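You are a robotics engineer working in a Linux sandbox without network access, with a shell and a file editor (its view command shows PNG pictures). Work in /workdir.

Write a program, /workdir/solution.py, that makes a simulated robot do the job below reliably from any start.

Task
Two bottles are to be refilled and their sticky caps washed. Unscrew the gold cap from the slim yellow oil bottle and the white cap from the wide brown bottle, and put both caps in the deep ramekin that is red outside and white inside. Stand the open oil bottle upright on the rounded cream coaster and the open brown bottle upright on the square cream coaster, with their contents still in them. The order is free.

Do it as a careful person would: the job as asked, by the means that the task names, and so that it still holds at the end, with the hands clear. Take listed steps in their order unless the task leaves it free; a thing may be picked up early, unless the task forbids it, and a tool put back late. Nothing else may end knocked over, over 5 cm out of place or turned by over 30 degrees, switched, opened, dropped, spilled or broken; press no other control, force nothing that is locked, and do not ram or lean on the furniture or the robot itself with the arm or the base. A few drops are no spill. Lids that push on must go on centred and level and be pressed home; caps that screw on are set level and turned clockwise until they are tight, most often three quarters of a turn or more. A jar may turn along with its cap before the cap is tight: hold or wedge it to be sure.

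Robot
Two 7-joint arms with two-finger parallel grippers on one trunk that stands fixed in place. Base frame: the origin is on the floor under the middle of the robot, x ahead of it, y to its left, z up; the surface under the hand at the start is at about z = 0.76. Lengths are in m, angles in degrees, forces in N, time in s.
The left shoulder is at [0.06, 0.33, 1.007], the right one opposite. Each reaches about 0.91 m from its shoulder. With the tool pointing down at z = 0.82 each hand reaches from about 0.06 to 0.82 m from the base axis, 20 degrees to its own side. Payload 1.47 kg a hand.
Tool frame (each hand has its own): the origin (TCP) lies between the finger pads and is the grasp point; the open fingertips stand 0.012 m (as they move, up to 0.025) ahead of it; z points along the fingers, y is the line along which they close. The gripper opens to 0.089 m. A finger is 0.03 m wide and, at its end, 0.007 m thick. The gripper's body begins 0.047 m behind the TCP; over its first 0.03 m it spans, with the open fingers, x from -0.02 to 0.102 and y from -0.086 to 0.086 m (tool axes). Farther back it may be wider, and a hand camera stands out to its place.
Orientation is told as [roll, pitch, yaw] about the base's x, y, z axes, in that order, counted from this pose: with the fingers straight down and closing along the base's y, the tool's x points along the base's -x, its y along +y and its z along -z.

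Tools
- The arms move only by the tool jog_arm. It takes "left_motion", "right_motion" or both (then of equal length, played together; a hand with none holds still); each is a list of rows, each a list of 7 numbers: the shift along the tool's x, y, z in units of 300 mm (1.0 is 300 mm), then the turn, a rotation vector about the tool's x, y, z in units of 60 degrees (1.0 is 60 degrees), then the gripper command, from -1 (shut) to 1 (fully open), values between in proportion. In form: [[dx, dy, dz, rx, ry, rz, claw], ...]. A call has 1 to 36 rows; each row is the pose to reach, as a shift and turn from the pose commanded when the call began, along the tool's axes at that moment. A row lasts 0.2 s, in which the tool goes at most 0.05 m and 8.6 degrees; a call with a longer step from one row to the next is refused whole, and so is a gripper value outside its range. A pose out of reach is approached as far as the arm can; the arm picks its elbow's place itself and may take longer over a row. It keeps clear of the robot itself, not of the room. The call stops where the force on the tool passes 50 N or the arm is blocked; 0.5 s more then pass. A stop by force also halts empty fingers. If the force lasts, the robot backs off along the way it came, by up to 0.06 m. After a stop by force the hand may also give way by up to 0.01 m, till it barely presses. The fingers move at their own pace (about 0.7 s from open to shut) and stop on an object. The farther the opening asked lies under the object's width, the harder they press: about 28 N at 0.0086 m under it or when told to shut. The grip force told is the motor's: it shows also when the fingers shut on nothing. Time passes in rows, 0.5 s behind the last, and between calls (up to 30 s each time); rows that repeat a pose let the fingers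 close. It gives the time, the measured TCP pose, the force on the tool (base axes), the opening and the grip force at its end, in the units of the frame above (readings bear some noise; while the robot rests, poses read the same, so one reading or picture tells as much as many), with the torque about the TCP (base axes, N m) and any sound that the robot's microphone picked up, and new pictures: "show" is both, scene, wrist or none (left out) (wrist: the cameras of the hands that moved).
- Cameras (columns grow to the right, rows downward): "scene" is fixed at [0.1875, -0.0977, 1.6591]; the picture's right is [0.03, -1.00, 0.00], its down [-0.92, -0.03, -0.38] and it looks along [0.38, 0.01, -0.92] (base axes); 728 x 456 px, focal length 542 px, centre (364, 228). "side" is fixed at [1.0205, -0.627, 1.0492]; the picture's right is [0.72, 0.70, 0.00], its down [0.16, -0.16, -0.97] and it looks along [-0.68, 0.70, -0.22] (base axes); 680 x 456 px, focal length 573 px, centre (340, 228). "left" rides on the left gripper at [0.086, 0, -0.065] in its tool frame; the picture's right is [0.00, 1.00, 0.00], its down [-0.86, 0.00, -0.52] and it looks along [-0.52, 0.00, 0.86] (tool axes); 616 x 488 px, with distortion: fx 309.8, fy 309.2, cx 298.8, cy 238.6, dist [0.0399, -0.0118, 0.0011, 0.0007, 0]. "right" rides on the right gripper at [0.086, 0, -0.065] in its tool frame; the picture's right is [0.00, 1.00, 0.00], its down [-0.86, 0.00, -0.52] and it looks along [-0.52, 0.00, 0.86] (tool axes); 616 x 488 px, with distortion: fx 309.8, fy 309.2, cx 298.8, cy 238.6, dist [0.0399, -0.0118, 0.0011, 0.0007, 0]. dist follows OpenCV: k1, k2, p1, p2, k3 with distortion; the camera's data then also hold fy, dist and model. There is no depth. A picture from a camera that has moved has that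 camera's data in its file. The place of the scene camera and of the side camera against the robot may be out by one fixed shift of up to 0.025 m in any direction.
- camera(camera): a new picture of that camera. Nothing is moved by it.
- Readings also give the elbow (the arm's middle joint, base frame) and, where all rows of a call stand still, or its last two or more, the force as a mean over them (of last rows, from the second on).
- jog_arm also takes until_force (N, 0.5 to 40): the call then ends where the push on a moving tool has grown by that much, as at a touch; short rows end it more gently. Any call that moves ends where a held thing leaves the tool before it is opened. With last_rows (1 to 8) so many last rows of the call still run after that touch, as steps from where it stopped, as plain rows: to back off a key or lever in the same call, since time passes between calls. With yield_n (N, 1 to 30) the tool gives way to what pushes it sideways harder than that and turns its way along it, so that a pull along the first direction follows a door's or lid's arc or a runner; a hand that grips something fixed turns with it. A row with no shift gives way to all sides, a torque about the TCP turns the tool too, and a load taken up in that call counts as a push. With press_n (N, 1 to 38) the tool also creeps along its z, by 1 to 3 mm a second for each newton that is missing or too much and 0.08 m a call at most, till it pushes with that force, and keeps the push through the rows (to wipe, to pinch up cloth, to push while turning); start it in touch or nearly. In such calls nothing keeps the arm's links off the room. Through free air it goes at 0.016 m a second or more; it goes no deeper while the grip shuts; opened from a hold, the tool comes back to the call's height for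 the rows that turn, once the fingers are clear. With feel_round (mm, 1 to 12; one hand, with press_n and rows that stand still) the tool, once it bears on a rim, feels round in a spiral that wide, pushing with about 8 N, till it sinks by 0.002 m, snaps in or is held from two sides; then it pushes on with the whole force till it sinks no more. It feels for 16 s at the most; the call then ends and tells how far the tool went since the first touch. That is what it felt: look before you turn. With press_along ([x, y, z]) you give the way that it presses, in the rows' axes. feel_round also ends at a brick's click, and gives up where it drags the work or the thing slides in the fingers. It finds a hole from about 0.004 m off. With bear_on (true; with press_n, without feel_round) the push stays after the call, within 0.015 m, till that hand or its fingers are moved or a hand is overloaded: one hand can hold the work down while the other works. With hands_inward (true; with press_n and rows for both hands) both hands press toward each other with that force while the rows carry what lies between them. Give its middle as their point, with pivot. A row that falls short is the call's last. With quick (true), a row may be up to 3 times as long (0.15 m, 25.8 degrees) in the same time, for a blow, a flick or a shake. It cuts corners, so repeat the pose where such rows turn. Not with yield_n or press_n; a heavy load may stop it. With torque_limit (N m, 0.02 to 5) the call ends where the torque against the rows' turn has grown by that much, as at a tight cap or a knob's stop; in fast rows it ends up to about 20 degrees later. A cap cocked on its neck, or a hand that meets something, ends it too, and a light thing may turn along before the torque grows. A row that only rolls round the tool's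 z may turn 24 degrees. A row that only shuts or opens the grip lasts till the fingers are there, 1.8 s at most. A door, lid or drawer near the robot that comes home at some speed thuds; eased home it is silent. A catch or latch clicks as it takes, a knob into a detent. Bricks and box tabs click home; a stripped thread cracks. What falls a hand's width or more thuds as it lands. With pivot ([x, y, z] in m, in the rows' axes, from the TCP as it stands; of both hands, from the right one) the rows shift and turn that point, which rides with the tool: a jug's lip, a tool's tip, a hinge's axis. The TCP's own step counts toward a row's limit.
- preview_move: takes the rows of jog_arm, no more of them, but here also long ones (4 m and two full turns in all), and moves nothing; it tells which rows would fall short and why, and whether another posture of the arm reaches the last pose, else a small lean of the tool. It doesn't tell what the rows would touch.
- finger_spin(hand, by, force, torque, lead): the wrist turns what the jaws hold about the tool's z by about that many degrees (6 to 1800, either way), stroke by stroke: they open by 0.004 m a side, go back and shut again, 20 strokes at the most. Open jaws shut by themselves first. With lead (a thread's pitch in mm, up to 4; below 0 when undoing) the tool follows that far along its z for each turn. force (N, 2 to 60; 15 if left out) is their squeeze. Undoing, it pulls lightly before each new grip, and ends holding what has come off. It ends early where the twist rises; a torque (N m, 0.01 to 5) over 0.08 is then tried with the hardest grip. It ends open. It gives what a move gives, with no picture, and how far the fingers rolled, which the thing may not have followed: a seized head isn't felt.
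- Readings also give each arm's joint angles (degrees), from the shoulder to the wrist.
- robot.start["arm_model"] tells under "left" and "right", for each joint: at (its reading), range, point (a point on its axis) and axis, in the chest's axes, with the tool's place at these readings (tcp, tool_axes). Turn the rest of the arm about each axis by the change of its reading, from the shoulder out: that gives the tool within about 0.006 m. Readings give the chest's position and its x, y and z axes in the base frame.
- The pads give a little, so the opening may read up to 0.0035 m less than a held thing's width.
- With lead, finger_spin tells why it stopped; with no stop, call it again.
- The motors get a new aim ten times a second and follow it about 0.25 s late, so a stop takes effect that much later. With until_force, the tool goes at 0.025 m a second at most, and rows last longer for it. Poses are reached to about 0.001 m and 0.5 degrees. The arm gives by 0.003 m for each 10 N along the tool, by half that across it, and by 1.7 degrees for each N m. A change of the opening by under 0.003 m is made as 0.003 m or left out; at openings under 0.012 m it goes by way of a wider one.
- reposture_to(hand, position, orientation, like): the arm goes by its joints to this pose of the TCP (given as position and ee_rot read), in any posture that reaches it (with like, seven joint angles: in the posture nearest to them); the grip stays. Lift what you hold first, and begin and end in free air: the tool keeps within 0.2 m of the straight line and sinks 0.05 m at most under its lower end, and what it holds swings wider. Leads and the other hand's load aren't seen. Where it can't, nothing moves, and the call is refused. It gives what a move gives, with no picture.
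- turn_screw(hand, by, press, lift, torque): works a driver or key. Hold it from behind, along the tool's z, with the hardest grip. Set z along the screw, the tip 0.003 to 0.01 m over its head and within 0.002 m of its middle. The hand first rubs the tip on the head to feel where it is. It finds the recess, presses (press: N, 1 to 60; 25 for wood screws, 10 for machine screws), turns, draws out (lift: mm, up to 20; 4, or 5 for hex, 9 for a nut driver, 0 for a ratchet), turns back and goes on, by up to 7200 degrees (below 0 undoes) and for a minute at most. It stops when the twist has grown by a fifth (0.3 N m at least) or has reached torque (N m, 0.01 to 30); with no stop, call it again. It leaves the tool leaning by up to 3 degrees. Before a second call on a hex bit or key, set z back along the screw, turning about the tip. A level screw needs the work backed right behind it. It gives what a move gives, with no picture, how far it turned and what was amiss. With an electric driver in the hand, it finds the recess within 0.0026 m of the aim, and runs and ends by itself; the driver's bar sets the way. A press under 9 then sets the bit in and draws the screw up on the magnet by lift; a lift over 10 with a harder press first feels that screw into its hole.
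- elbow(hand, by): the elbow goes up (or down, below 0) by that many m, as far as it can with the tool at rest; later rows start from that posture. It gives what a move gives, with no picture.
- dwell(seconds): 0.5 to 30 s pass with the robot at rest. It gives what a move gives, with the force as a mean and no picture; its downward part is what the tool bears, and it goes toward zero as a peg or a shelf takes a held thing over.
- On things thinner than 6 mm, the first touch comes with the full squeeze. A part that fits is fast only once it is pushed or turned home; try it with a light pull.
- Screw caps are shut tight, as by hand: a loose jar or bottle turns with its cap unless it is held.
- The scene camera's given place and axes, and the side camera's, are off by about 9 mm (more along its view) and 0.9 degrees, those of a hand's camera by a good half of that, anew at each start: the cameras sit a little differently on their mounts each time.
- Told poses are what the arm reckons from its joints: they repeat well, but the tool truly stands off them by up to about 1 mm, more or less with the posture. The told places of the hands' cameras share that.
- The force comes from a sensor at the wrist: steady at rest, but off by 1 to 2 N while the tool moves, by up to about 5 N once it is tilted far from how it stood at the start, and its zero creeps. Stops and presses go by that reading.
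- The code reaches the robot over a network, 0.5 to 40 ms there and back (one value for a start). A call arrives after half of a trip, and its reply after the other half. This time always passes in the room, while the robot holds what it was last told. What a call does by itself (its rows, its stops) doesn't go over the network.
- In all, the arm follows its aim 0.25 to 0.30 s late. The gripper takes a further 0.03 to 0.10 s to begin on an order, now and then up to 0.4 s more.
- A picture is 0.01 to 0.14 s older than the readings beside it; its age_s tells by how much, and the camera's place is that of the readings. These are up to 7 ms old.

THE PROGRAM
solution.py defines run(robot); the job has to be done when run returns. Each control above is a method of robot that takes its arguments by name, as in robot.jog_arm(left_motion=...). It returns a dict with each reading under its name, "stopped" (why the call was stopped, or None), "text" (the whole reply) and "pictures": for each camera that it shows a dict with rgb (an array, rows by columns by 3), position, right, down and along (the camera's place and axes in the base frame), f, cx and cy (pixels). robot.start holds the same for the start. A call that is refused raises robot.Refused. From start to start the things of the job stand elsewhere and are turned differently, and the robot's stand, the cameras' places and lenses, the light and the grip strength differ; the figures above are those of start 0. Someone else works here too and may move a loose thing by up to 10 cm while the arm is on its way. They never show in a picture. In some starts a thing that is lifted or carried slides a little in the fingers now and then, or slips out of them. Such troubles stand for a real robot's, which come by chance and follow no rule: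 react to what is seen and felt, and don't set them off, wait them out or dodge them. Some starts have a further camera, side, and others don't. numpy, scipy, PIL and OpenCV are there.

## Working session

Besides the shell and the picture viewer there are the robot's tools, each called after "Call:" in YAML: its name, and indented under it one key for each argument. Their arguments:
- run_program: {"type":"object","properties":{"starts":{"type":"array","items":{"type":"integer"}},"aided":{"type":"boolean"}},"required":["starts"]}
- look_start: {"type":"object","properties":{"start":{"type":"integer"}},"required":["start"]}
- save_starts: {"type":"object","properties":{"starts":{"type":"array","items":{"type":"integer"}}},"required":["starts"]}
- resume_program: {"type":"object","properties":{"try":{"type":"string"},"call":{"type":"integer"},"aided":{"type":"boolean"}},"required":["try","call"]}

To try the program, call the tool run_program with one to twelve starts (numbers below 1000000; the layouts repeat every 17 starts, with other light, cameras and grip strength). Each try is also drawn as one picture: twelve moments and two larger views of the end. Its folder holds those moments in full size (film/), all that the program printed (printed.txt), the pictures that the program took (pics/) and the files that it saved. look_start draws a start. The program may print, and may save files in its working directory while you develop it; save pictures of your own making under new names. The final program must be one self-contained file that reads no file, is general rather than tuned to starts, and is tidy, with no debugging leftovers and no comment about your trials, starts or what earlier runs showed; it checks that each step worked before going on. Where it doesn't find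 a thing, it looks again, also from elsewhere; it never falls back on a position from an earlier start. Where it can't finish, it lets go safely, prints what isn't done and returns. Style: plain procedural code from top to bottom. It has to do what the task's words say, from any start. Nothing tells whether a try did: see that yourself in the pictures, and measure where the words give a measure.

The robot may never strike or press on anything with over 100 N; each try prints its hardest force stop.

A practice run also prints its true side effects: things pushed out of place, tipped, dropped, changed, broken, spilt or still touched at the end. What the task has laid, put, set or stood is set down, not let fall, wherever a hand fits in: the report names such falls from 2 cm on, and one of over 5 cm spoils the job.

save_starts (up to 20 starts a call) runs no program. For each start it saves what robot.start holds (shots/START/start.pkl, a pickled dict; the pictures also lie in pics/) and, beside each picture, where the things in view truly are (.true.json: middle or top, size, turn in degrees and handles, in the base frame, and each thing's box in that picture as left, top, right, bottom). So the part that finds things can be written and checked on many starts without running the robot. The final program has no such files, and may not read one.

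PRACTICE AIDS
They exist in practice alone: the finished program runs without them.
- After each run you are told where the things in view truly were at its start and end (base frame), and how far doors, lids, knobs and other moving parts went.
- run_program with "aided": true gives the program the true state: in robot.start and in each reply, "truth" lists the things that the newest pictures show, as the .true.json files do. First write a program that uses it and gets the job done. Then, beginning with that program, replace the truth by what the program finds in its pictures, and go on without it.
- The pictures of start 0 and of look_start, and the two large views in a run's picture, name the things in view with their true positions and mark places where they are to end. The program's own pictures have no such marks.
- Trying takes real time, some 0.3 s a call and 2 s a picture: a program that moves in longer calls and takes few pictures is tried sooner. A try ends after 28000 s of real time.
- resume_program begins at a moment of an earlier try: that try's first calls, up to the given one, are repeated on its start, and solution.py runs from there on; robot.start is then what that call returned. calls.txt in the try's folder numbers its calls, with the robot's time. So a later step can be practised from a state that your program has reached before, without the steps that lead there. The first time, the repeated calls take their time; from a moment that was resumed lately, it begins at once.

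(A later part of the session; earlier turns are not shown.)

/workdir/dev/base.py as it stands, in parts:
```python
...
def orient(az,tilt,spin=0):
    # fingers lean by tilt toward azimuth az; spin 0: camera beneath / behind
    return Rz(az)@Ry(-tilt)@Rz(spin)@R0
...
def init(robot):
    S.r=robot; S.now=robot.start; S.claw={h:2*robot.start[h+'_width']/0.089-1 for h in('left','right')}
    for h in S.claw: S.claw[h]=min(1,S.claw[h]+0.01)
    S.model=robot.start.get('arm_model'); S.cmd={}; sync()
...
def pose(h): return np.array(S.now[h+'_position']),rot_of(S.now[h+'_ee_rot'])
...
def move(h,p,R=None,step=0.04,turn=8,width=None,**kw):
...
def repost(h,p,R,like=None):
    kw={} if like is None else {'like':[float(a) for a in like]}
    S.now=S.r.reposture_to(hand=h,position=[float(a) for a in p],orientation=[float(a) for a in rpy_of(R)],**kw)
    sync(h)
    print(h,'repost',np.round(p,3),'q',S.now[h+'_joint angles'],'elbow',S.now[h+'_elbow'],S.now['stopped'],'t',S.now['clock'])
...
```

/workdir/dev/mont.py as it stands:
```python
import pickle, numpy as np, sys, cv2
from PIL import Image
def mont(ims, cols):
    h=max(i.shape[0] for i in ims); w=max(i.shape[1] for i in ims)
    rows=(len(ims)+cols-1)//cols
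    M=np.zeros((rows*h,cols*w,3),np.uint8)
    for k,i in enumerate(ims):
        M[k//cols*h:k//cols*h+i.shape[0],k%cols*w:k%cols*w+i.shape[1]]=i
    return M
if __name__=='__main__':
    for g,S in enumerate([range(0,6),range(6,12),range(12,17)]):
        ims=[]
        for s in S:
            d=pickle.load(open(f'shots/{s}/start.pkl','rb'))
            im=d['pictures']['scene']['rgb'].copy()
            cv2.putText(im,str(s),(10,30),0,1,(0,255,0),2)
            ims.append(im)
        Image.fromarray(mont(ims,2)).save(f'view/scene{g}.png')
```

Call:
run_program:
  starts: [0]
  aided: true

```text
start 0: the program ran to its end; ended at 81 s after 71 calls; force stops 0; side effects: vitamins is still touched; picture: runs/004_start0/film.png
truly, at the start (base frame, m): oil bottle middle [0.621, 0.071, 0.816], turned -26.0 degrees; lid middle [0.621, 0.071, 0.868], turned -26.0 degrees; ramekin middle [0.494, -0.141, 0.783], turned -24.0 degrees; vitamin bottle middle [0.722, 0.059, 0.823], turned -96.0 degrees; lid middle [0.722, 0.059, 0.88], turned -96.0 degrees; round clay coaster middle [0.69, -0.223, 0.764], turned -30.0 degrees; square clay coaster middle [0.473, -0.269, 0.764], turned 164.0 degrees; used paper towel middle [0.394, 0.247, 0.765], its own corners [[0.346, 0.277, 0.763], [0.392, 0.19, 0.765], [0.442, 0.216, 0.763], [0.397, 0.304, 0.764]], 100% lying open; wheel speed dial middle [0.462, 0.331, 0.799], turned to 0.0 degrees (shut 0.0, open 180.0); used paper towel middle [0.384, 0.271, 0.77], its own corners [[0.34, 0.333, 0.769], [0.402, 0.195, 0.768], [0.429, 0.209, 0.771], [0.367, 0.347, 0.771]], 90% lying open; wheel head middle [0.458, 0.396, 0.841], turned -90.0 degrees; clear plastic film middle [0.438, 0.051, 0.773], its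 own corners [[0.354, 0.121, 0.76], [0.341, 0.001, 0.76], [0.522, -0.019, 0.76], [0.536, 0.098, 0.76]], 99% lying open; cardboard box middle [0.476, 0.336, 0.801], turned -71.0 degrees; clay mould tube middle [0.571, 0.245, 0.784], turned -90.0 degrees; clear parts tray middle [0.436, 0.045, 0.769], turned -90.0 degrees; splash pan middle [0.458, 0.396, 0.827], turned -79.0 degrees
truly, at the end (base frame, m): oil bottle middle [0.621, 0.071, 0.816], turned -26.0 degrees; lid middle [0.621, 0.071, 0.868], turned -26.0 degrees; ramekin middle [0.493, -0.141, 0.783], turned -25.0 degrees; vitamin bottle middle [0.66, -0.121, 0.823], turned -116.0 degrees; lid middle [0.495, -0.141, 0.777], turned -133.0 degrees; round clay coaster middle [0.69, -0.223, 0.764], turned -30.0 degrees; square clay coaster middle [0.473, -0.269, 0.764], turned 164.0 degrees; sticky note pad middle [0.801, 0.06, 0.784], turned -95.0 degrees; laptop docking station middle [0.819, 0.084, 0.771], turned -109.0 degrees; clear plastic film middle [0.438, 0.051, 0.773], its own corners [[0.354, 0.121, 0.76], [0.341, 0.001, 0.76], [0.522, -0.019, 0.76], [0.536, 0.098, 0.76]], 99% lying open; clear parts tray middle [0.436, 0.045, 0.769], turned -90.0 degrees; instruction leaflet middle [0.427, 0.039, 0.76], its own corners [[0.338, 0.097, 0.76], [0.358, -0.041, 0.76], [0.516, -0.018, 0.76], [0.496, 0.12, 0.76]], 100% lying open; toffee bag middle [0.905, 0.047, 0.785], turned -105.0 degrees; cable tag middle [0.761, 0.156, 0.76], turned -168.0 degrees; label printer plug middle [0.787, 0.15, 0.772], turned -109.0 degrees; charging stand plug middle [0.796, 0.174, 0.772], turned -109.0 degrees
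truly, parts that move: wheel speed dial turns from 0 (shut) to 180 (open) degrees: 0 at the start, 0 to 0 on the way, 0 at the end
T [0.12, 0.12, -0.06] q7 52.4 stop None {"right joints allow a turn about the tool's z of": [150.0, -230.0]}
right move [ 0.66   -0.12    0.9015] err [-0.0001  0.      0.0001] 0.4 q [25 36 -8 77  5 67 41] F [-0.2, 0.0, -0.1] T [-0.01, 0.01, 0.0] stop None
right move [ 0.66   -0.12    0.9363] err [-0.0003  0.      0.0001] 0.3 q [25 35 -8 73  5 72 42] F [0.1, -0.2, -0.1] T [0.02, 0.02, -0.01] stop None
   TRUTH [('oil bottle', [0.621, 0.071, 0.816], -26.0, 0), ('lid', [0.621, 0.071, 0.868], -26.0, 0), ('vitamin bottle', [0.66, -0.121, 0.823], -116.0, 0), ('lid', [0.661, -0.12, 0.921], -157.0, 0)]
right move [ 0.494 -0.141  0.95 ] err [ 0.0004 -0.0004  0.0003] 0.1 q [ 28   2  -4 118   0  60  23] F [0.1, 0.0, -0.2] T [0.01, 0.01, 0.01] stop None
right move [ 0.494 -0.141  0.84 ] err [-0.0001  0.0005  0.0004] 0.2 q [ 27  11  -4 126   1  43  23] F [0.2, -0.1, 0.0] T [0.02, 0.02, 0.0] stop None
right move [ 0.494 -0.141  0.78 ] err [ 0.0002 -0.0003  0.0138] 0.2 q [ 27  17  -3 128   2  36  22] F [0.1, 0.1, 0.6] T [-0.03, 0.05, 0.0] stop stopped in row 15 (right hand): the force on the tool changed by as much as was asked; the commanded pose now lies on the row's line, as far along as the tool got
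in t 77.6 right [0.4942, -0.1413, 0.7938] [-0.1, 0.1, -179.9] w 0.0441 27.6 F [0.1, 0.1, 0.6] T [-0.03, 0.05, 0.0] q7 22.2 stop stopped in row 15 (right hand): the force on the tool changed by as much as was asked; the commanded pose now lies on the row's line, as far along as the tool got {"right joints allow a turn about the tool's z of": [190.0, -240.0], 'stopped in row 15 (right hand)': "the force on the tool changed by as much as was asked; the commanded pose now lies on the row's line, as far along as the tool got"}
   TRUTH [('oil bottle', [0.621, 0.071, 0.816], -26.0, 0), ('lid', [0.621, 0.071, 0.868], -26.0, 0), ('vitamin bottle', [0.66, -0.121, 0.823], -116.0, 0), ('lid', [0.496, -0.141, 0.778], -132.0, 1)]
right grip 0.049 0.0484 0.0 F [0.0, 0.1, -0.6] T [-0.02, 0.02, 0.0] None
   TRUTH [('oil bottle', [0.621, 0.071, 0.816], -26.0, 0), ('lid', [0.621, 0.071, 0.868], -26.0, 0), ('vitamin bottle', [0.66, -0.121, 0.823], -116.0, 0), ('lid', [0.496, -0.141, 0.777], -132.0, 0)]
right move [ 0.494 -0.141  0.95 ] err [ 0.0003  0.0004 -0.0001] 0.1 q [ 27   2  -3 118   0  60  24] F [0.2, 0.2, -0.2] T [-0.02, 0.03, 0.0] stop None
   TRUTH [('lid', [0.621, 0.071, 0.868], -26.0, 0), ('ramekin', [0.493, -0.141, 0.783], -25.0, 0), ('lid', [0.495, -0.141, 0.777], -133.0, 0)]
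```

```bash
cd /workdir; sed -e "s/('oil bottle[^)]*), ('lid[^)]*), //" -e 's/{"[a-z]* joints allow.*//' -e 's/stop None//' -e 's/right move \[[^]]*\]/rm/' runs/004_start0/printed.txt | cut -c1-170 | sed -n 4,62p; ls runs/004_start0/pics | grep -v side | grep png | tr '\n' ' '
```

```text
right repost [0.719 0.057 0.992] q [31.4, 57.5, -2.8, 31.5, 2.3, 73.2, 0.1] elbow [0.296, -0.189, 1.12] None t 5.2
rm err [-0.0003 -0.     -0.0002] 0.4 q [30 53  0 56  0 53  0] F [0.7, 0.0, -0.4] T [0.0, 0.08, 0.02] 
right grip 0 0.0441 27.6 F [0.0, 0.1, -0.2] T [0.0, 0.0, 0.0] None
grip t 8.3 right [0.7185, 0.0569, 0.8923] [-0.2, 18.1, -149.7] w 0.0441 27.6 F [0.0, 0.1, -0.2] T [0.0, 0.0, 0.0] q7 0.2  
rm err [-0.0002 -0.0004 -0.0005] 0.4 q [30 52  0 52  0 57  0] F [0.1, 0.0, -0.7] T [0.0, 0.01, 0.0] 
lifted t 10.7 right [0.7186, 0.0567, 0.922] [-0.1, 18.1, -149.7] w 0.0441 28.3 F [0.0, -0.2, -0.7] T [0.02, 0.0, 0.01] q7 0.2  {}
rm err [ 0.0003 -0.0004 -0.0004] 0.3 q [ 26  22  -7 103  -1  37  11] F [0.0, 0.2, -0.6] T [-0.03, 0.01, -0.01] 
   TRUTH [('vitamin bottle', [0.661, -0.12, 0.843], -116.0, 0), ('lid', [0.661, -0.121, 0.9], -116.0, 0)]
rm err [ 0.001  -0.0006  0.005 ] 0.2 q [ 26  24  -6 104  -1  34  11] F [0.0, 0.0, 0.2] T [-0.02, 0.0, 0.01] stop stopped in row 13 (right hand): the force on the tool cha
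down t 15.9 right [0.6573, -0.1212, 0.8924] [-0.1, 18.1, -169.9] w 0.0441 27.5 F [0.0, 0.0, 0.2] T [-0.02, 0.0, 0.01] q7 10.7 stop stopped in row 13 (right hand): the for
right grip 0.075 0.0751 0.0 F [0.0, 0.0, -0.1] T [-0.01, -0.01, 0.0] None
   TRUTH [('vitamin bottle', [0.661, -0.12, 0.823], -116.0, 0), ('lid', [0.661, -0.12, 0.88], -116.0, 0)]
rm err [-0.0004  0.0007  0.0003] 0.2 q [26 34 -9 71  5 75 32] F [0.0, 0.0, 0.0] T [-0.01, -0.01, 0.01] 
rm err [-0.0006  0.     -0.0001] 0.2 q [ 24  28 -19  75   9  78  70] F [0.1, -0.1, -0.1] T [0.01, 0.02, 0.0] 
[ 34.71499117  27.99023544  -5.53272588 100.47758263  97.14791714
  31.6676812   64.69132665] 0.00010661991371668436
left repost [ 0.616 -0.027  1.018] q [31.5, 14.1, -5.2, 108.7, 85.4, 33.4, 74.7] elbow [0.167, 0.27, 1.278] None t 26.3
left move [ 0.6376 -0.072   0.938 ] err [0.0002 0.0004 0.0014] 0.0 q [ 32  28  -2 100  96  30  65] F [0.4, -0.7, 0.7] T [0.12, 0.09, -0.03] 
left move [ 0.6418 -0.081   0.838 ] err [-0.      0.0007  0.0004] 0.1 q [ 32  40  -2  96 110  32  50] F [0.3, -0.5, 0.7] T [0.13, 0.08, -0.04] 
left move [ 0.6587 -0.1173  0.818 ] err [0.0001 0.0003 0.0005] 0.1 q [ 34  48  -1  86 108  30  52] F [0.6, -0.6, 0.0] T [0.06, 0.06, -0.07] 
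left grip 0 0.0655 28.3 F [0.5, -0.5, 0.7] T [0.12, 0.09, -0.06] None
hold t 32.6 left [0.6583, -0.1165, 0.8185] [0.0, -59.9, -64.9] w 0.0655 28.3 F [0.5, -0.5, 0.7] T [0.12, 0.09, -0.06] q7 52.3  
   TRUTH [('vitamin bottle', [0.66, -0.121, 0.823], -116.0, 0), ('lid', [0.66, -0.121, 0.88], -116.0, 0)]
rm err [-0.0001 -0.0005 -0.0001] 0.4 q [ 33  36 -23  64  13  82 118] F [-0.1, -0.2, 0.3] T [0.02, -0.02, 0.0] 
rm err [-0.0003  0.0004  0.0009] 0.3 q [ 34  37 -22  75  14  71 117] F [0.3, -0.2, 0.6] T [0.03, 0.03, 0.0] 
rm err [-0.0004  0.0003 -0.0001] 0.3 q [ 35  38 -22  78  14  67 116] F [0.0, 0.0, 0.2] T [0.0, -0.01, 0.01] 
at cap t 36.6 right [0.6596, -0.1197, 0.8962] [-0.2, 0.2, 75.2] w 0.0571 0.1 F [0.0, 0.0, 0.2] T [0.0, -0.01, 0.01] q7 116.5  
 t 36.6 left [0.6583, -0.1165, 0.8185] [0.0, -59.9, -64.9] w 0.0655 27.7 F [0.3, -0.5, 0.6] T [0.12, 0.1, -0.06] q7 52.3  
   TRUTH [('vitamin bottle', [0.66, -0.121, 0.823], -116.0, 0), ('lid', [0.66, -0.121, 0.88], -116.0, 0)]
right grip 0 0.0444 27.7 F [0.6, 0.0, 0.2] T [0.01, -0.01, 0.0] None
rm err [0.0003 0.0002 0.0004] 1.0 q [ 33  38 -20  78  13  67 108] F [1.1, 0.4, 0.2] T [0.01, -0.09, -0.51] 
rm err [0.     0.     0.0004] 0.4 q [ 32  37 -18  78  12  66  98] F [0.4, 0.0, 0.0] T [0.02, -0.02, -0.24] 
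rm err [-0.0002 -0.0001  0.0005] 0.2 q [ 30  37 -14  78   9  66  79] F [-0.5, -0.2, 0.2] T [0.0, -0.03, -0.03] 
rm err [-0.0006 -0.0004  0.0004] 0.2 q [24 36 -7 78  4 66 42] F [-0.5, -0.4, 0.8] T [0.02, -0.03, -0.03] 
    t 44.1 left [0.6584, -0.1164, 0.8185] [-0.1, -59.9, -64.8] w 0.0655 28.1 F [0.8, 0.0, 0.5] T [0.08, 0.11, -0.02] q7 52.3  
rm err [-0.0009 -0.0003 -0.0013] 0.3 q [24 36 -7 78  4 66 42] F [0.7, -1.0, -2.0] T [0.0, -0.04, -0.02] 
rm err [-0.0007  0.0001  0.0006] 0.1 q [24 36 -7 78  4 66 42] F [-0.4, -0.9, 0.4] T [0.01, 0.05, -0.01] 
right grip 0.055 0.0545 0.1 F [-0.1, -0.2, 0.1] T [0.02, 0.0, 0.0] None
rm err [-0.0004 -0.0003 -0.0006] 0.1 q [ 35  38 -23  78  15  67 116] F [0.0, -0.2, 0.2] T [0.03, -0.01, 0.01] 
   TRUTH [('vitamin bottle', [0.66, -0.121, 0.823], -116.0, 0), ('lid', [0.66, -0.121, 0.881], -37.0, 0)]
right grip 0 0.0444 27.8 F [0.5, -0.2, 0.2] T [0.02, 0.01, 0.01] None
rm err [-0.0002 -0.0003  0.0008] 0.2 q [25 36 -8 78  5 66 42] F [-0.4, -0.4, 0.6] T [-0.02, 0.04, -0.02] 
    t 51.7 left [0.6585, -0.1163, 0.8184] [0.0, -59.9, -64.8] w 0.0655 28.1 F [1.2, -0.1, 0.6] T [0.11, 0.12, -0.04] q7 52.3  
rm err [-0.0007 -0.0006 -0.0013] 0.3 q [25 36 -8 78  5 66 42] F [0.8, -1.0, -2.4] T [-0.05, 0.0, 0.0] 
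rm err [-0.0004 -0.0001  0.0006] 0.2 q [25 36 -8 78  5 66 42] F [-0.6, -0.8, 0.0] T [-0.04, 0.04, 0.01] 
right grip 0.055 0.0545 0.0 F [0.0, 0.0, 0.1] T [-0.01, 0.0, 0.01] None
rm err [-0.0005  0.     -0.    ] 0.1 q [ 35  38 -22  78  14  67 116] F [0.1, 0.3, 0.0] T [-0.05, 0.0, 0.0] 
   TRUTH [('vitamin bottle', [0.66, -0.121, 0.823], -116.0, 0), ('lid', [0.66, -0.121, 0.882], 43.0, 0)]
right grip 0 0.0444 28.2 F [0.6, 0.0, 0.1] T [-0.02, 0.0, 0.0] None
rm err [-0.0002 -0.0001  0.0006] 0.2 q [25 36 -7 78  4 66 42] F [-0.2, -0.1, 0.2] T [-0.04, 0.0, -0.04] 
    t 59.5 left [0.6584, -0.1164, 0.8182] [-0.1, -59.9, -64.8] w 0.0655 27.4 F [0.9, 0.0, 0.5] T [0.1, 0.11, -0.02] q7 52.3  
rm err [-0.0006 -0.0001 -0.0013] 0.3 q [25 36 -7 78  4 66 42] F [0.7, -0.9, -2.6] T [-0.04, -0.03, -0.02] 
rm err [-0.0005  0.0001  0.0004] 0.2 q [25 36 -7 78  4 66 42] F [-0.3, -0.9, 0.0] T [-0.01, 0.05, -0.01] 
right grip 0.055 0.0551 0.0 F [0.1, 0.1, 0.0] T [-0.01, 0.01, 0.0] None
rm err [-0.0008  0.0002  0.    ] 0.4 q [ 34  38 -21  77  14  67 117] F [0.1, 0.1, -0.1] T [-0.01, 0.01, 0.0] 
   TRUTH [('vitamin bottle', [0.66, -0.121, 0.823], -116.0, 0), ('lid', [0.66, -0.121, 0.883], 123.0, 0)]
right grip 0 0.0441 27.5 F [0.5, 0.1, 2.5] T [-0.02, 0.06, -0.04] None
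rm err [-0.0008  0.      0.0003] 0.5 q [25 36 -8 78  5 67 41] F [0.1, -0.1, 0.4] T [-0.02, 0.02, -0.02] 
    t 67.4 left [0.6584, -0.1166, 0.8184] [-0.1, -59.9, -64.8] w 0.0655 27.7 F [0.4, -0.4, 0.5] T [0.12, 0.12, -0.06] q7 52.4  
000_left.png 000_right.png 000_scene.png 004_right.png 010_right.png 023_left.png 025_left.png 031_right.png 069_right.png 070_left.png 073_right.png 075_right.png 077_right.png 083_right.png 
```

```bash
cd /workdir; cat > dev/pm.py <<'E'
import sys,glob,numpy as np,cv2
sys.path.insert(0,'dev')
from mont import mont
from PIL import Image
run=sys.argv[1]; sel=sys.argv[2:]
fs=[f for f in sorted(glob.glob(f'runs/{run}*/pics/*.png')) if (not sel and 'side' not in f and '/000' not in f) or any(f.split('/')[-1].startswith(s) for s in sel)]
ims=[]
for f in fs:
    i=np.array(Image.open(f).convert('RGB')); 
    if len(fs)>6: i=cv2.resize(i,None,fx=.65,fy=.65,interpolation=cv2.INTER_AREA)
    cv2.putText(i,f.split('/')[-1],(5,20),0,0.6,(0,255,0),2); ims.append(i)
Image.fromarray(mont(ims,4 if len(fs)>6 else 3 if len(fs)>4 else 2)).save('view/a.png')
E
python3 dev/pm.py 004
```

```text
(no output)
```

View /workdir/view/a.png

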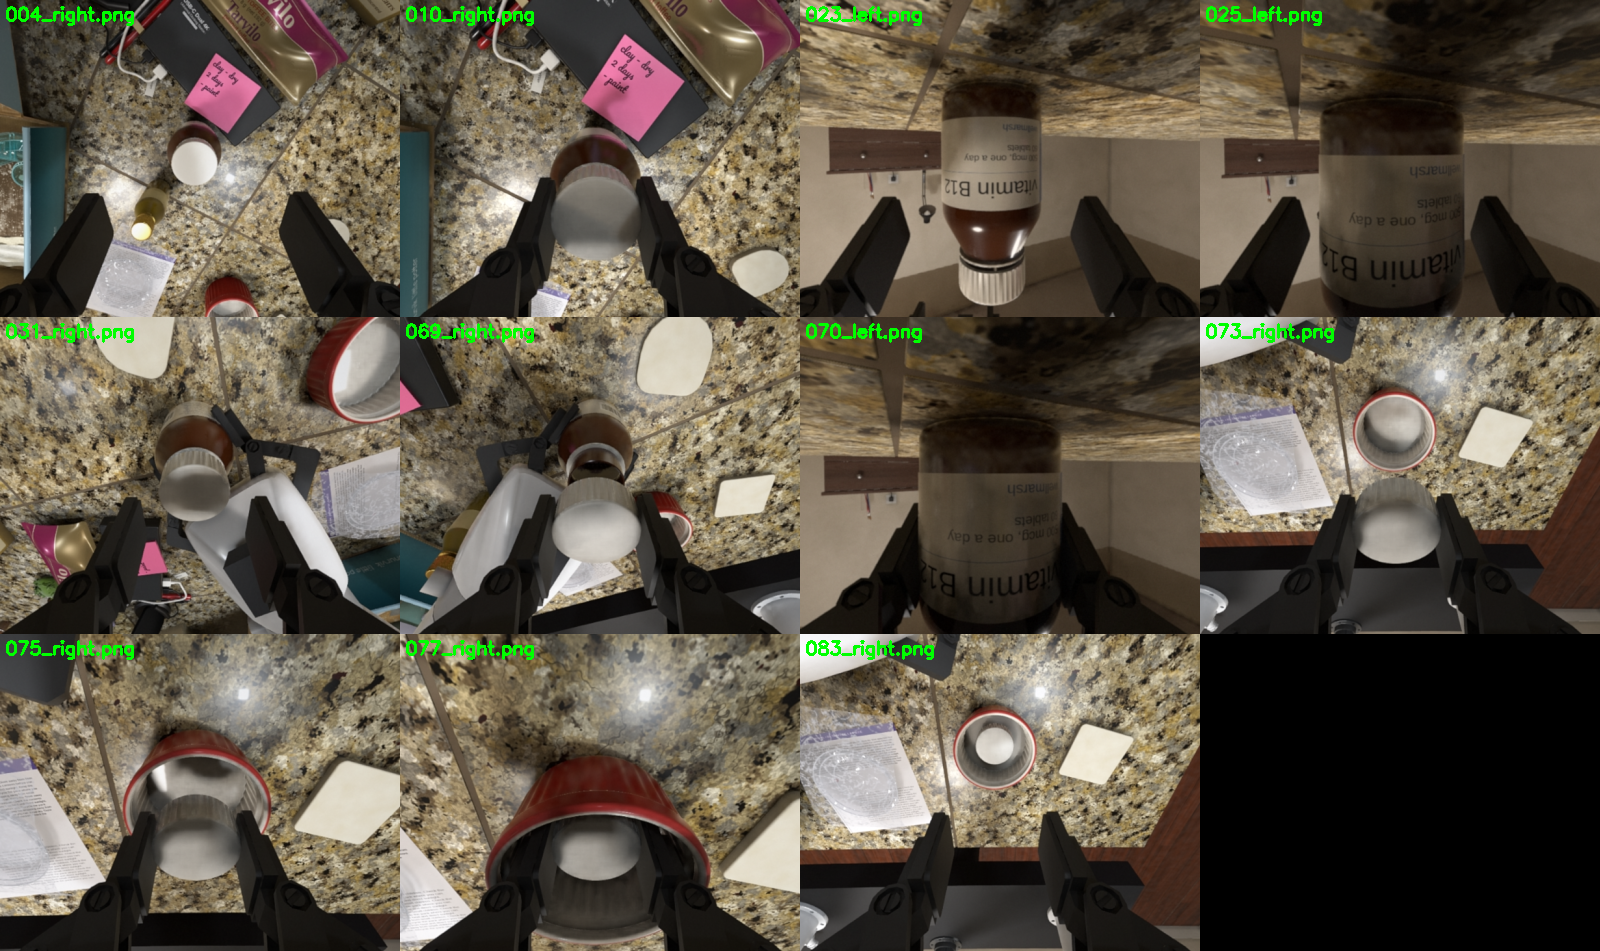

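```bash
cd /workdir; cat > dev/e4.py <<'E'
def run(robot):
    init(robot); out=[]; TT={}
    def snap(tag):
        r=robot.camera(camera='right')
        for t in r['truth']:
            if t['name'] in ('oil bottle','vitamin bottle','ramekin') or 'coaster' in t['name']: TT[t['name']]=t
        out.append(dict(tag=tag,pic=r['pictures']['right'],pose=pose('right'),truth=dict(TT)))
    move('left',[0.33,0.42,1.12],orient(25,0),step=0.05)
    V=[((0.45,-0.30,1.06),0,31),((0.72,-0.27,1.06),-20,25),((0.70,0.0,1.06),30,31),((0.50,0.08,1.06),65,31),((0.42,-0.1,1.03),110,15),((0.58,-0.17,1.03),-70,10)]
    for k,(p,az,t) in enumerate(V):
        R=orient(az,t,180)
        if k==0: repost('right',p,R,[0,0,0,110,0,45,0])
        elif k==5:
            move('right',p,orient(20,12,180),step=0.05); move('right',p,R,step=0.05)
        else: move('right',p,R,step=0.05)
        snap('survey')
    for n,h in (('round clay coaster',0.17),('square clay coaster',0.17),('ramekin',0.19),('vitamin bottle',0.21),('oil bottle',0.21)):
        c=np.array(TT[n]['centre']); d=c[:2]-[0.06,-0.33]; az=np.degrees(np.arctan2(d[1],d[0])); t=np.clip((np.hypot(*d)-0.68)*240,0,45)
        R=orient(az,t,180); p=np.array([c[0],c[1],0.76+h])
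        move('right',p,R,step=0.05); snap(n)
    pickle.dump(out,open('data.pkl','wb'))
E
cat dev/base.py dev/e4.py > solution.py
```

```text
(no output)
```

Call:
run_program:
  starts: [17,18,19,20]
  aided: true

```text
start 17: the program ran to its end; ended at 33 s after 24 calls; force stops 0; side effects: none; picture: runs/005_start17/film.png
truly, at the start (base frame, m): oil bottle middle [0.621, 0.071, 0.816], turned -26.0 degrees; lid middle [0.621, 0.071, 0.868], turned -26.0 degrees; ramekin middle [0.494, -0.141, 0.783], turned -24.0 degrees; vitamin bottle middle [0.722, 0.059, 0.823], turned -96.0 degrees; lid middle [0.722, 0.059, 0.88], turned -96.0 degrees; round clay coaster middle [0.69, -0.223, 0.764], turned -30.0 degrees; square clay coaster middle [0.473, -0.269, 0.764], turned 164.0 degrees; clear plastic film middle [0.438, 0.051, 0.773], its own corners [[0.354, 0.121, 0.76], [0.341, 0.001, 0.76], [0.522, -0.019, 0.76], [0.536, 0.098, 0.76]], 99% lying open; used paper towel middle [0.394, 0.247, 0.765], its own corners [[0.346, 0.277, 0.763], [0.392, 0.19, 0.765], [0.442, 0.216, 0.763], [0.397, 0.304, 0.764]], 100% lying open; clear parts tray middle [0.436, 0.045, 0.769], turned -90.0 degrees; used paper towel middle [0.384, 0.271, 0.77], its own corners [[0.34, 0.333, 0.769], [0.402, 0.195, 0.768], [0.429, 0.209, 0.771], [0.367, 0.347, 0.771]], 90% lying open; wheel speed dial middle [0.462, 0.331, 0.799], turned to 0.0 degrees (shut 0.0, open 180.0); instruction leaflet middle [0.427, 0.039, 0.76], its own corners [[0.338, 0.097, 0.76], [0.358, -0.041, 0.76], [0.516, -0.018, 0.76], [0.496, 0.12, 0.76]], 100% lying open; clay mould tube middle [0.571, 0.245, 0.784], turned -90.0 degrees; cardboard box middle [0.476, 0.336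, 0.801], turned -71.0 degrees; wheel head middle [0.458, 0.396, 0.841], turned -90.0 degrees
truly, at the end (base frame, m): oil bottle middle [0.621, 0.071, 0.816], turned -26.0 degrees; lid middle [0.621, 0.071, 0.868], turned -26.0 degrees; ramekin middle [0.494, -0.141, 0.783], turned -24.0 degrees; vitamin bottle middle [0.722, 0.059, 0.823], turned -96.0 degrees; lid middle [0.722, 0.059, 0.88], turned -96.0 degrees; round clay coaster middle [0.69, -0.223, 0.764], turned -30.0 degrees; square clay coaster middle [0.473, -0.269, 0.764], turned 164.0 degrees; sticky note pad middle [0.801, 0.06, 0.784], turned -95.0 degrees; clay mould tube middle [0.571, 0.245, 0.784], turned -90.0 degrees; cable tag middle [0.761, 0.156, 0.76], turned -168.0 degrees; torn foil strip middle [0.644, 0.312, 0.832], turned -90.0 degrees; label printer plug middle [0.787, 0.15, 0.772], turned -109.0 degrees; clear plastic film middle [0.438, 0.051, 0.773], its own corners [[0.354, 0.121, 0.76], [0.341, 0.001, 0.76], [0.522, -0.019, 0.76], [0.536, 0.098, 0.76]], 99% lying open; clear parts tray middle [0.436, 0.045, 0.769], turned -90.0 degrees; laptop docking station middle [0.819, 0.084, 0.771], turned -109.0 degrees; charging stand plug middle [0.796, 0.174, 0.772], turned -109.0 degrees
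truly, parts that move: wheel speed dial turns from 0 (shut) to 180 (open) degrees: 0 at the start, 0 to 0 on the way, 0 at the end; power station handle turns from 0 (shut) to 90 (open) degrees: 80 at the start, 80 to 80 on the way, 80 at the end
left move [0.33 0.42 1.12] err [ 0.0003 -0.0006 -0.0005] 0.2 q [  22  -42  -24  123  -16   96 -153] F [-0.5, 0.0, -0.1] T [-0.01, -0.08, 0.0] stop None
right repost [ 0.45 -0.3   1.06] q [4.4, -40.6, 1.0, 148.3, -3.2, 41.6, 7.2] elbow [-0.0911, -0.3411, 1.264] None t 6.5
right move [ 0.72 -0.27  1.06] err [0.0005 0.0001 0.0016] 0.2 q [  1  20  10  84 -18  55  37] F [0.1, -0.5, 0.1] T [0.06, 0.03, 0.02] stop None
right move [0.7  0.   1.06] err [ 0.0007 -0.      0.0004] 0.3 q [  9  28  24  78 -14  45   5] F [-0.2, 0.1, -0.5] T [0.0, -0.06, -0.02] stop None
right move [0.5  0.08 1.06] err [ 0.0001 -0.0012 -0.0005] 0.1 q [ -3   5  44 108  14  40 -34] F [-1.0, 0.0, -0.6] T [0.03, -0.16, -0.07] stop None
right move [ 0.42 -0.1   1.03] err [ 0.0001 -0.0007 -0.0006] 0.3 q [ -8 -14  30 120  23  73 -96] F [-0.6, 0.8, -0.6] T [-0.1, -0.06, 0.0] stop None
right move [ 0.58 -0.17  1.03] err [ 0.0007 -0.0008  0.0002] 0.3 q [-16   4  33 106  -2  58  -2] F [-0.3, 0.2, 0.2] T [-0.04, -0.04, -0.02] stop None
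right move [ 0.58 -0.17  1.03] err [ 0.0008  0.     -0.0004] 0.3 q [ -6  15  32  91 -18  78  99] F [-0.2, -0.1, 0.1] T [0.02, -0.02, 0.01] stop None
right move [ 0.69  -0.223  0.93 ] err [0.0007 0.0004 0.0003] 0.2 q [-15  42  38  72 -25  75  13] F [0.0, 0.8, -0.1] T [-0.11, 0.01, 0.0] stop None
right move [ 0.473 -0.269  0.93 ] err [ 0.0005  0.     -0.0006] 0.4 q [-40 -11  47 132  10  56  -8] F [0.1, 0.4, 0.1] T [-0.06, 0.01, 0.0] stop None
right move [ 0.494 -0.141  0.95 ] err [ 0.0012  0.0001 -0.0008] 0.3 q [-32   3  56 118  -3  60   3] F [0.2, 0.5, -0.2] T [-0.06, 0.01, 0.01] stop None
right move [0.722 0.059 0.97 ] err [ 0.0014 -0.0007  0.0005] 0.2 q [ 13  56  40  48 -37  64  13] F [-0.2, 0.1, -0.3] T [-0.01, -0.04, -0.01] stop None
right move [0.621 0.071 0.97 ] err [ 0.0013 -0.0011 -0.0015] 0.3 q [ 20  54  40  44 -32  87  11] F [-0.3, 0.3, 0.1] T [-0.04, -0.04, 0.01] stop None

start 18: the program ran to its end; ended at 33 s after 24 calls; force stops 0; side effects: none; picture: runs/005_start18/film.png
truly, at the start (base frame, m): oil bottle middle [0.579, 0.08, 0.816], turned -102.0 degrees; lid middle [0.579, 0.08, 0.868], turned -102.0 degrees; ramekin middle [0.55, -0.055, 0.783], turned -70.0 degrees; vitamin bottle middle [0.672, 0.059, 0.823], turned -96.0 degrees; lid middle [0.672, 0.059, 0.88], turned -96.0 degrees; round clay coaster middle [0.405, -0.075, 0.764], turned -80.0 degrees; square clay coaster middle [0.742, -0.216, 0.764], turned 54.0 degrees; wheel head middle [0.408, 0.396, 0.841], turned -90.0 degrees; clay press cap middle [0.596, 0.333, 0.848], turned -71.0 degrees; wheel speed dial middle [0.412, 0.331, 0.799], turned to 0.0 degrees (shut 0.0, open 180.0); torn foil strip middle [0.594, 0.312, 0.832], turned -90.0 degrees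; splash pan middle [0.408, 0.396, 0.827], turned -79.0 degrees; cardboard box middle [0.426, 0.336, 0.801], turned -71.0 degrees; clay mould tube middle [0.521, 0.245, 0.784], turned -90.0 degrees; clay lump middle [0.571, 0.423, 0.86]; small glass middle [0.51, 0.339, 0.788], turned -90.0 degrees
truly, at the end (base frame, m): oil bottle middle [0.579, 0.08, 0.816], turned -102.0 degrees; lid middle [0.579, 0.08, 0.868], turned -102.0 degrees; ramekin middle [0.55, -0.055, 0.783], turned -70.0 degrees; vitamin bottle middle [0.672, 0.059, 0.823], turned -96.0 degrees; lid middle [0.672, 0.059, 0.88], turned -96.0 degrees; round clay coaster middle [0.405, -0.075, 0.764], turned -80.0 degrees; square clay coaster middle [0.742, -0.216, 0.764], turned 54.0 degrees; sticky note pad middle [0.751, 0.06, 0.784], turned -95.0 degrees; clay mould tube middle [0.521, 0.245, 0.784], turned -90.0 degrees; torn foil strip middle [0.594, 0.312, 0.832], turned -90.0 degrees; cable tag middle [0.711, 0.156, 0.76], turned -168.0 degrees; label printer plug middle [0.737, 0.15, 0.772], turned -109.0 degrees; laptop docking station middle [0.769, 0.084, 0.771], turned -109.0 degrees; charging stand plug middle [0.746, 0.174, 0.772], turned -109.0 degrees; clear plastic film middle [0.388, 0.051, 0.773], its own corners [[0.304, 0.121, 0.76], [0.291, 0.001, 0.76], [0.472, -0.019, 0.76], [0.486, 0.098, 0.76]], 99% lying open; clay press cap middle [0.596, 0.333, 0.848], turned -71.0 degrees
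truly, parts that move: wheel speed dial turns from 0 (shut) to 180 (open) degrees: 0 at the start, 0 to 0 on the way, 0 at the end; power station handle turns from 0 (shut) to 90 (open) degrees: 80 at the start, 80 to 80 on the way, 80 at the end; tea light carton lid turns from 0 (shut) to 170 (open) degrees: -0 at the start, -0 to -0 on the way, -0 at the end
left move [0.33 0.42 1.12] err [-0.001   0.0001  0.0001] 0.4 q [  44  -51  -34  122  -26  102 -140] F [-0.5, -0.2, 0.2] T [0.02, -0.07, 0.0] stop None
right repost [ 0.45 -0.3   1.06] q [4.0, -40.5, 1.4, 148.4, -2.7, 41.2, 6.7] elbow [-0.09, -0.3387, 1.2641] None t 5.3
right move [ 0.72 -0.27  1.06] err [-0.0006 -0.0003  0.0018] 0.3 q [  0  20  10  84 -19  56  37] F [0.1, 0.4, -0.3] T [-0.06, 0.01, -0.03] stop None
right move [0.7  0.   1.06] err [ 0.0011 -0.0014  0.002 ] 0.4 q [  8  28  25  78 -15  46   5] F [0.0, 0.1, 0.4] T [-0.05, 0.04, -0.02] stop None
right move [0.5  0.08 1.06] err [ 0.0001 -0.001   0.0012] 0.4 q [ -3   5  44 108  14  40 -33] F [0.5, -0.2, -0.4] T [0.02, 0.11, 0.03] stop None
right move [ 0.42 -0.1   1.03] err [-0.0003 -0.0003 -0.0003] 0.2 q [ -9 -13  30 120  23  73 -96] F [0.2, 0.5, 0.4] T [-0.08, 0.04, 0.01] stop None
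right move [ 0.58 -0.17  1.03] err [ 0.0005 -0.0003  0.0004] 0.1 q [-16   4  34 106  -2  59  -1] F [0.1, 0.2, 0.1] T [-0.04, 0.03, -0.01] stop None
right move [ 0.58 -0.17  1.03] err [ 0.0002 -0.0008 -0.0005] 0.3 q [ -6  15  32  91 -18  78  99] F [0.1, -0.1, -0.1] T [0.02, 0.02, 0.0] stop None
right move [ 0.405 -0.075  0.93 ] err [-0.0002 -0.0005 -0.0002] 0.1 q [ -2  -7  37 129   5  56  -4] F [0.0, -0.1, -0.1] T [0.01, 0.01, 0.0] stop None
right move [ 0.742 -0.216  0.93 ] err [-0.0002 -0.0013  0.0013] 0.3 q [ -1  49  22  54 -17  77   7] F [-0.1, 0.2, -0.2] T [-0.02, -0.02, 0.0] stop None
right move [ 0.55  -0.055  0.95 ] err [ 0.0007 -0.0005 -0.0003] 0.3 q [  2  21  32  96 -12  66   8] F [-0.1, 0.3, 0.0] T [-0.04, -0.01, -0.01] stop None
right move [0.672 0.059 0.97 ] err [ 0.     -0.0002  0.0013] 0.2 q [ 20  51  29  47 -24  75   9] F [0.0, 0.1, -0.1] T [-0.02, 0.03, 0.0] stop None
right move [0.579 0.08  0.97 ] err [ 0.     -0.0008 -0.0002] 0.3 q [ 22  45  31  55 -22  84   9] F [-0.1, 0.2, -0.1] T [-0.02, -0.02, 0.0] stop None

start 19: the program ran to its end; ended at 32 s after 24 calls; force stops 0; side effects: none; picture: runs/005_start19/film.png
truly, at the start (base frame, m): oil bottle middle [0.566, 0.084, 0.816], turned -26.0 degrees; lid middle [0.566, 0.084, 0.868], turned -26.0 degrees; ramekin middle [0.329, -0.117, 0.783], turned 74.0 degrees; vitamin bottle middle [0.689, -0.153, 0.823], turned -168.0 degrees; lid middle [0.689, -0.153, 0.88], turned -168.0 degrees; round clay coaster middle [0.443, -0.339, 0.764], turned -137.0 degrees; square clay coaster middle [0.728, -0.272, 0.764], turned -5.0 degrees; clear plastic film middle [0.388, 0.051, 0.773], its own corners [[0.304, 0.121, 0.76], [0.291, 0.001, 0.76], [0.472, -0.019, 0.76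], [0.486, 0.098, 0.76]], 99% lying open; clear parts tray middle [0.386, 0.045, 0.769], turned -90.0 degrees; instruction leaflet middle [0.377, 0.039, 0.76], its own corners [[0.288, 0.097, 0.76], [0.308, -0.041, 0.76], [0.466, -0.018, 0.76], [0.446, 0.12, 0.76]], 100% lying open; clay mould tube middle [0.521, 0.245, 0.784], turned -90.0 degrees; torn foil strip middle [0.594, 0.312, 0.832], turned -90.0 degrees; clay press cap middle [0.596, 0.333, 0.848], turned -71.0 degrees; clay press middle [0.538, 0.271, 0.788], turned -71.0 degrees; used paper towel middle [0.344, 0.247, 0.765], its own corners [[0.296, 0.277, 0.763], [0.342, 0.19, 0.765], [0.392, 0.216, 0.763], [0.347, 0.304, 0.764]], 100% lying open; wheel speed dial middle [0.412, 0.331, 0.799], turned to 0.0 degrees (shut 0.0, open 180.0)
truly, at the end (base frame, m): oil bottle middle [0.566, 0.084, 0.816], turned -26.0 degrees; lid middle [0.566, 0.084, 0.868], turned -26.0 degrees; ramekin middle [0.329, -0.117, 0.783], turned 74.0 degrees; vitamin bottle middle [0.689, -0.153, 0.823], turned -168.0 degrees; lid middle [0.689, -0.153, 0.88], turned -168.0 degrees; round clay coaster middle [0.443, -0.339, 0.764], turned -137.0 degrees; square clay coaster middle [0.728, -0.272, 0.764], turned -5.0 degrees; clay mould tube middle [0.521, 0.245, 0.784], turned -90.0 degrees; torn foil strip middle [0.594, 0.312, 0.832], turned -90.0 degrees; sticky note pad middle [0.751, 0.06, 0.784], turned -95.0 degrees; cable tag middle [0.711, 0.156, 0.76], turned -168.0 degrees; clear plastic film middle [0.388, 0.051, 0.773], its own corners [[0.304, 0.121, 0.76], [0.291, 0.001, 0.76], [0.472, -0.019, 0.76], [0.486, 0.098, 0.76]], 99% lying open; label printer plug middle [0.737, 0.15, 0.772], turned -109.0 degrees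; clear parts tray middle [0.386, 0.045, 0.769], turned -90.0 degrees; clay press cap middle [0.596, 0.333, 0.848], turned -71.0 degrees; clay press middle [0.538, 0.271, 0.788], turned -71.0 degrees
truly, parts that move: wheel speed dial turns from 0 (shut) to 180 (open) degrees: 0 at the start, 0 to 0 on the way, 0 at the end; power station handle turns from 0 (shut) to 90 (open) degrees: 80 at the start, 80 to 80 on the way, 80 at the end; tea light carton lid turns from 0 (shut) to 170 (open) degrees: -0 at the start, -0 to -0 on the way, -0 at the end
left move [0.33 0.42 1.12] err [ 0.0004 -0.0004  0.0003] 0.1 q [  -2  -37  -11  124   -6   93 -166] F [0.2, -0.2, 0.1] T [0.02, 0.03, 0.0] stop None
right repost [ 0.45 -0.3   1.06] q [5.0, -40.7, 0.5, 148.5, -3.6, 41.2, 7.8] elbow [-0.0911, -0.343, 1.263] None t 6.6
right move [ 0.72 -0.27  1.06] err [ 0.0005  0.0011 -0.0006] 0.5 q [  1  20   9  84 -18  56  37] F [-0.1, 0.1, -0.2] T [-0.04, -0.06, 0.02] stop None
right move [0.7  0.   1.06] err [-0.0007  0.0006 -0.0014] 0.2 q [  9  28  24  79 -14  45   4] F [-0.1, 0.1, 0.2] T [-0.03, -0.02, 0.01] stop None
right move [0.5  0.08 1.06] err [-0.0017 -0.0003 -0.0009] 0.5 q [ -2   5  43 108  14  41 -34] F [-0.4, -0.1, 0.5] T [-0.01, -0.05, -0.02] stop None
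right move [ 0.42 -0.1   1.03] err [-0.0005 -0.0001  0.0004] 0.1 q [ -8 -13  29 120  23  73 -96] F [-0.3, -0.5, 0.2] T [0.07, -0.03, -0.02] stop None
right move [ 0.58 -0.17  1.03] err [0.0002 0.     0.0001] 0.2 q [-15   4  32 106  -2  58  -2] F [-0.4, -0.4, -0.1] T [0.05, -0.07, 0.02] stop None
right move [ 0.58 -0.17  1.03] err [-0.0001  0.0003  0.0001] 0.4 q [ -6  15  32  90 -19  78  99] F [-0.7, -0.4, -0.1] T [0.06, -0.09, 0.03] stop None
right move [ 0.443 -0.339  0.93 ] err [ 0.0002 -0.0006  0.0008] 0.4 q [-17 -14  15 138   4  57  -4] F [-0.1, -0.3, 0.2] T [0.06, -0.01, 0.0] stop None
right move [ 0.728 -0.272  0.93 ] err [0.0004 0.0004 0.0002] 0.1 q [ -4  46  16  58 -12  78   5] F [0.0, -0.1, 1.0] T [0.03, -0.03, 0.01] stop None
right move [ 0.329 -0.117  0.95 ] err [-0.0003 -0.0015  0.    ] 0.2 q [  4 -28  31 142  16  63 -14] F [-0.2, -0.6, -0.3] T [0.05, -0.03, -0.01] stop None
right move [ 0.689 -0.153  0.97 ] err [ 0.0002  0.0007 -0.0004] 0.3 q [  3  42  23  59 -15  82   7] F [0.0, -0.4, 0.8] T [0.07, -0.01, 0.02] stop None
right move [0.566 0.084 0.97 ] err [-0.0003 -0.0012 -0.0013] 0.2 q [ 22  43  31  60 -21  82  10] F [-0.4, -0.5, 0.1] T [0.07, -0.06, 0.0] stop None

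start 20: the program ran to its end; ended at 30 s after 24 calls; force stops 0; side effects: none; picture: runs/005_start20/film.png
truly, at the start (base frame, m): oil bottle middle [0.64, 0.12, 0.816], turned -90.0 degrees; lid middle [0.64, 0.12, 0.868], turned -90.0 degrees; ramekin middle [0.65, 0.007, 0.783], turned -14.0 degrees; vitamin bottle middle [0.772, 0.059, 0.823], turned -96.0 degrees; lid middle [0.772, 0.059, 0.88], turned -96.0 degrees; round clay coaster middle [0.767, -0.168, 0.764], turned 88.0 degrees; square clay coaster middle [0.724, -0.274, 0.764], turned -42.0 degrees; used paper towel middle [0.434, 0.271, 0.77], its own corners [[0.39, 0.333, 0.769], [0.452, 0.195, 0.768], [0.479, 0.209, 0.771], [0.417, 0.347, 0.771]], 90% lying open; wheel head middle [0.508, 0.396, 0.841], turned -90.0 degrees; used paper towel middle [0.444, 0.247, 0.765], its own corners [[0.396, 0.277, 0.763], [0.442, 0.19, 0.765], [0.492, 0.216, 0.763], [0.447, 0.304, 0.764]], 100% lying open; wheel speed dial middle [0.512, 0.331, 0.799], turned to 0.0 degrees (shut 0.0, open 180.0); splash pan middle [0.508, 0.396, 0.827], turned -79.0 degrees; vase shaping guide middle [0.466, 0.317, 0.767], turned -90.0 degrees; cardboard box middle [0.526, 0.336, 0.801], turned -71.0 degrees; bowl shaping guide middle [0.481, 0.331, 0.767], turned -90.0 degrees; smeared foil scrap middle [0.391, 0.379, 0.764], its own corners [[0.369, 0.407, 0.763], [0.375, 0.347, 0.763], [0.413, 0.351, 0.763], [0.407, 0.411, 0.763]], 100% lying open
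truly, at the end (base frame, m): oil bottle middle [0.64, 0.12, 0.816], turned -90.0 degrees; lid middle [0.64, 0.12, 0.868], turned -90.0 degrees; ramekin middle [0.65, 0.007, 0.783], turned -14.0 degrees; vitamin bottle middle [0.772, 0.059, 0.823], turned -96.0 degrees; lid middle [0.772, 0.059, 0.88], turned -96.0 degrees; round clay coaster middle [0.767, -0.168, 0.764], turned 88.0 degrees; square clay coaster middle [0.724, -0.274, 0.764], turned -42.0 degrees; clay mould tube middle [0.621, 0.245, 0.784], turned -90.0 degrees; torn foil strip middle [0.694, 0.312, 0.832], turned -90.0 degrees; clay press cap middle [0.696, 0.333, 0.848], turned -71.0 degrees; clay press middle [0.638, 0.271, 0.788], turned -71.0 degrees; clear plastic film middle [0.488, 0.051, 0.773], its own corners [[0.404, 0.121, 0.76], [0.391, 0.001, 0.76], [0.572, -0.019, 0.76], [0.586, 0.098, 0.76]], 99% lying open; clear parts tray middle [0.486, 0.045, 0.769], turned -90.0 degrees; cable tag middle [0.811, 0.156, 0.76], turned -168.0 degrees; instruction leaflet middle [0.477, 0.039, 0.76], its own corners [[0.388, 0.097, 0.76], [0.408, -0.041, 0.76], [0.566, -0.018, 0.76], [0.546, 0.12, 0.76]], 100% lying open; label printer plug middle [0.837, 0.15, 0.772], turned -109.0 degrees
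truly, parts that move: wheel speed dial turns from 0 (shut) to 180 (open) degrees: 0 at the start, 0 to 0 on the way, 0 at the end; tea light carton lid turns from 0 (shut) to 170 (open) degrees: -0 at the start, -0 to -0 on the way, -0 at the end
left move [0.33 0.42 1.12] err [-0.0012  0.0008  0.0001] 0.4 q [  22  -42  -24  123  -16   96 -154] F [0.3, 0.1, 0.1] T [-0.02, 0.05, 0.01] stop None
right repost [ 0.45 -0.3   1.06] q [5.7, -40.5, -0.1, 148.3, -4.6, 41.4, 8.3] elbow [-0.09, -0.345, 1.2641] None t 5.3
right move [ 0.72 -0.27  1.06] err [-0.0002  0.0005  0.0004] 0.3 q [  2  20   8  84 -18  55  36] F [0.1, 0.5, 0.5] T [-0.06, 0.02, -0.04] stop None
right move [0.7  0.   1.06] err [-0.0001 -0.0001  0.0012] 0.2 q [  9  28  23  79 -13  45   4] F [0.2, -0.2, -0.1] T [0.01, 0.0, 0.01] stop None
right move [0.5  0.08 1.06] err [-0.0006  0.0004  0.0006] 0.3 q [  0   5  42 108  14  40 -33] F [0.3, -0.1, 0.1] T [0.02, 0.03, 0.02] stop None
right move [ 0.42 -0.1   1.03] err [-0.0004  0.      0.    ] 0.3 q [-10 -14  31 120  23  73 -96] F [-0.2, -0.1, -0.2] T [0.01, -0.03, 0.0] stop None
right move [ 0.58 -0.17  1.03] err [0.0003 0.0002 0.0008] 0.3 q [-17   4  35 106  -2  58  -1] F [-0.1, 0.2, 0.1] T [-0.04, -0.02, -0.01] stop None
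right move [ 0.58 -0.17  1.03] err [-0.0002  0.0006  0.0005] 0.2 q [ -7  15  33  91 -18  78  99] F [0.0, 0.3, 0.0] T [-0.03, -0.01, -0.01] stop None
right move [ 0.767 -0.168  0.93 ] err [0.     0.0012 0.001 ] 0.2 q [ -5  53  37  54 -32  70  12] F [-0.2, -0.1, -0.1] T [0.01, -0.03, 0.02] stop None
right move [ 0.724 -0.274  0.93 ] err [0.0005 0.0004 0.0015] 0.1 q [-15  49  38  59 -28  80  12] F [0.0, 0.0, -0.2] T [-0.03, 0.03, -0.02] stop None
right move [0.65  0.007 0.95 ] err [ 0.     -0.0011  0.0017] 0.2 q [ 12  54  41  48 -32  87  12] F [-0.1, 0.1, 0.0] T [-0.01, -0.01, 0.0] stop None
right move [0.772 0.059 0.97 ] err [-0.0004  0.0011  0.0004] 0.2 q [ 13  58  38  47 -39  51  14] F [0.0, 0.1, 0.1] T [-0.03, 0.0, -0.02] stop None
right move [0.64 0.12 0.97] err [-0.0005  0.0006  0.0005] 0.3 q [ 20  54  42  48 -36  74  12] F [0.1, 0.1, -0.1] T [-0.02, 0.02, 0.0] stop None
```

```bash
cd /workdir; python3 dev/pm.py 005_start19
```

```text
(no output)
```

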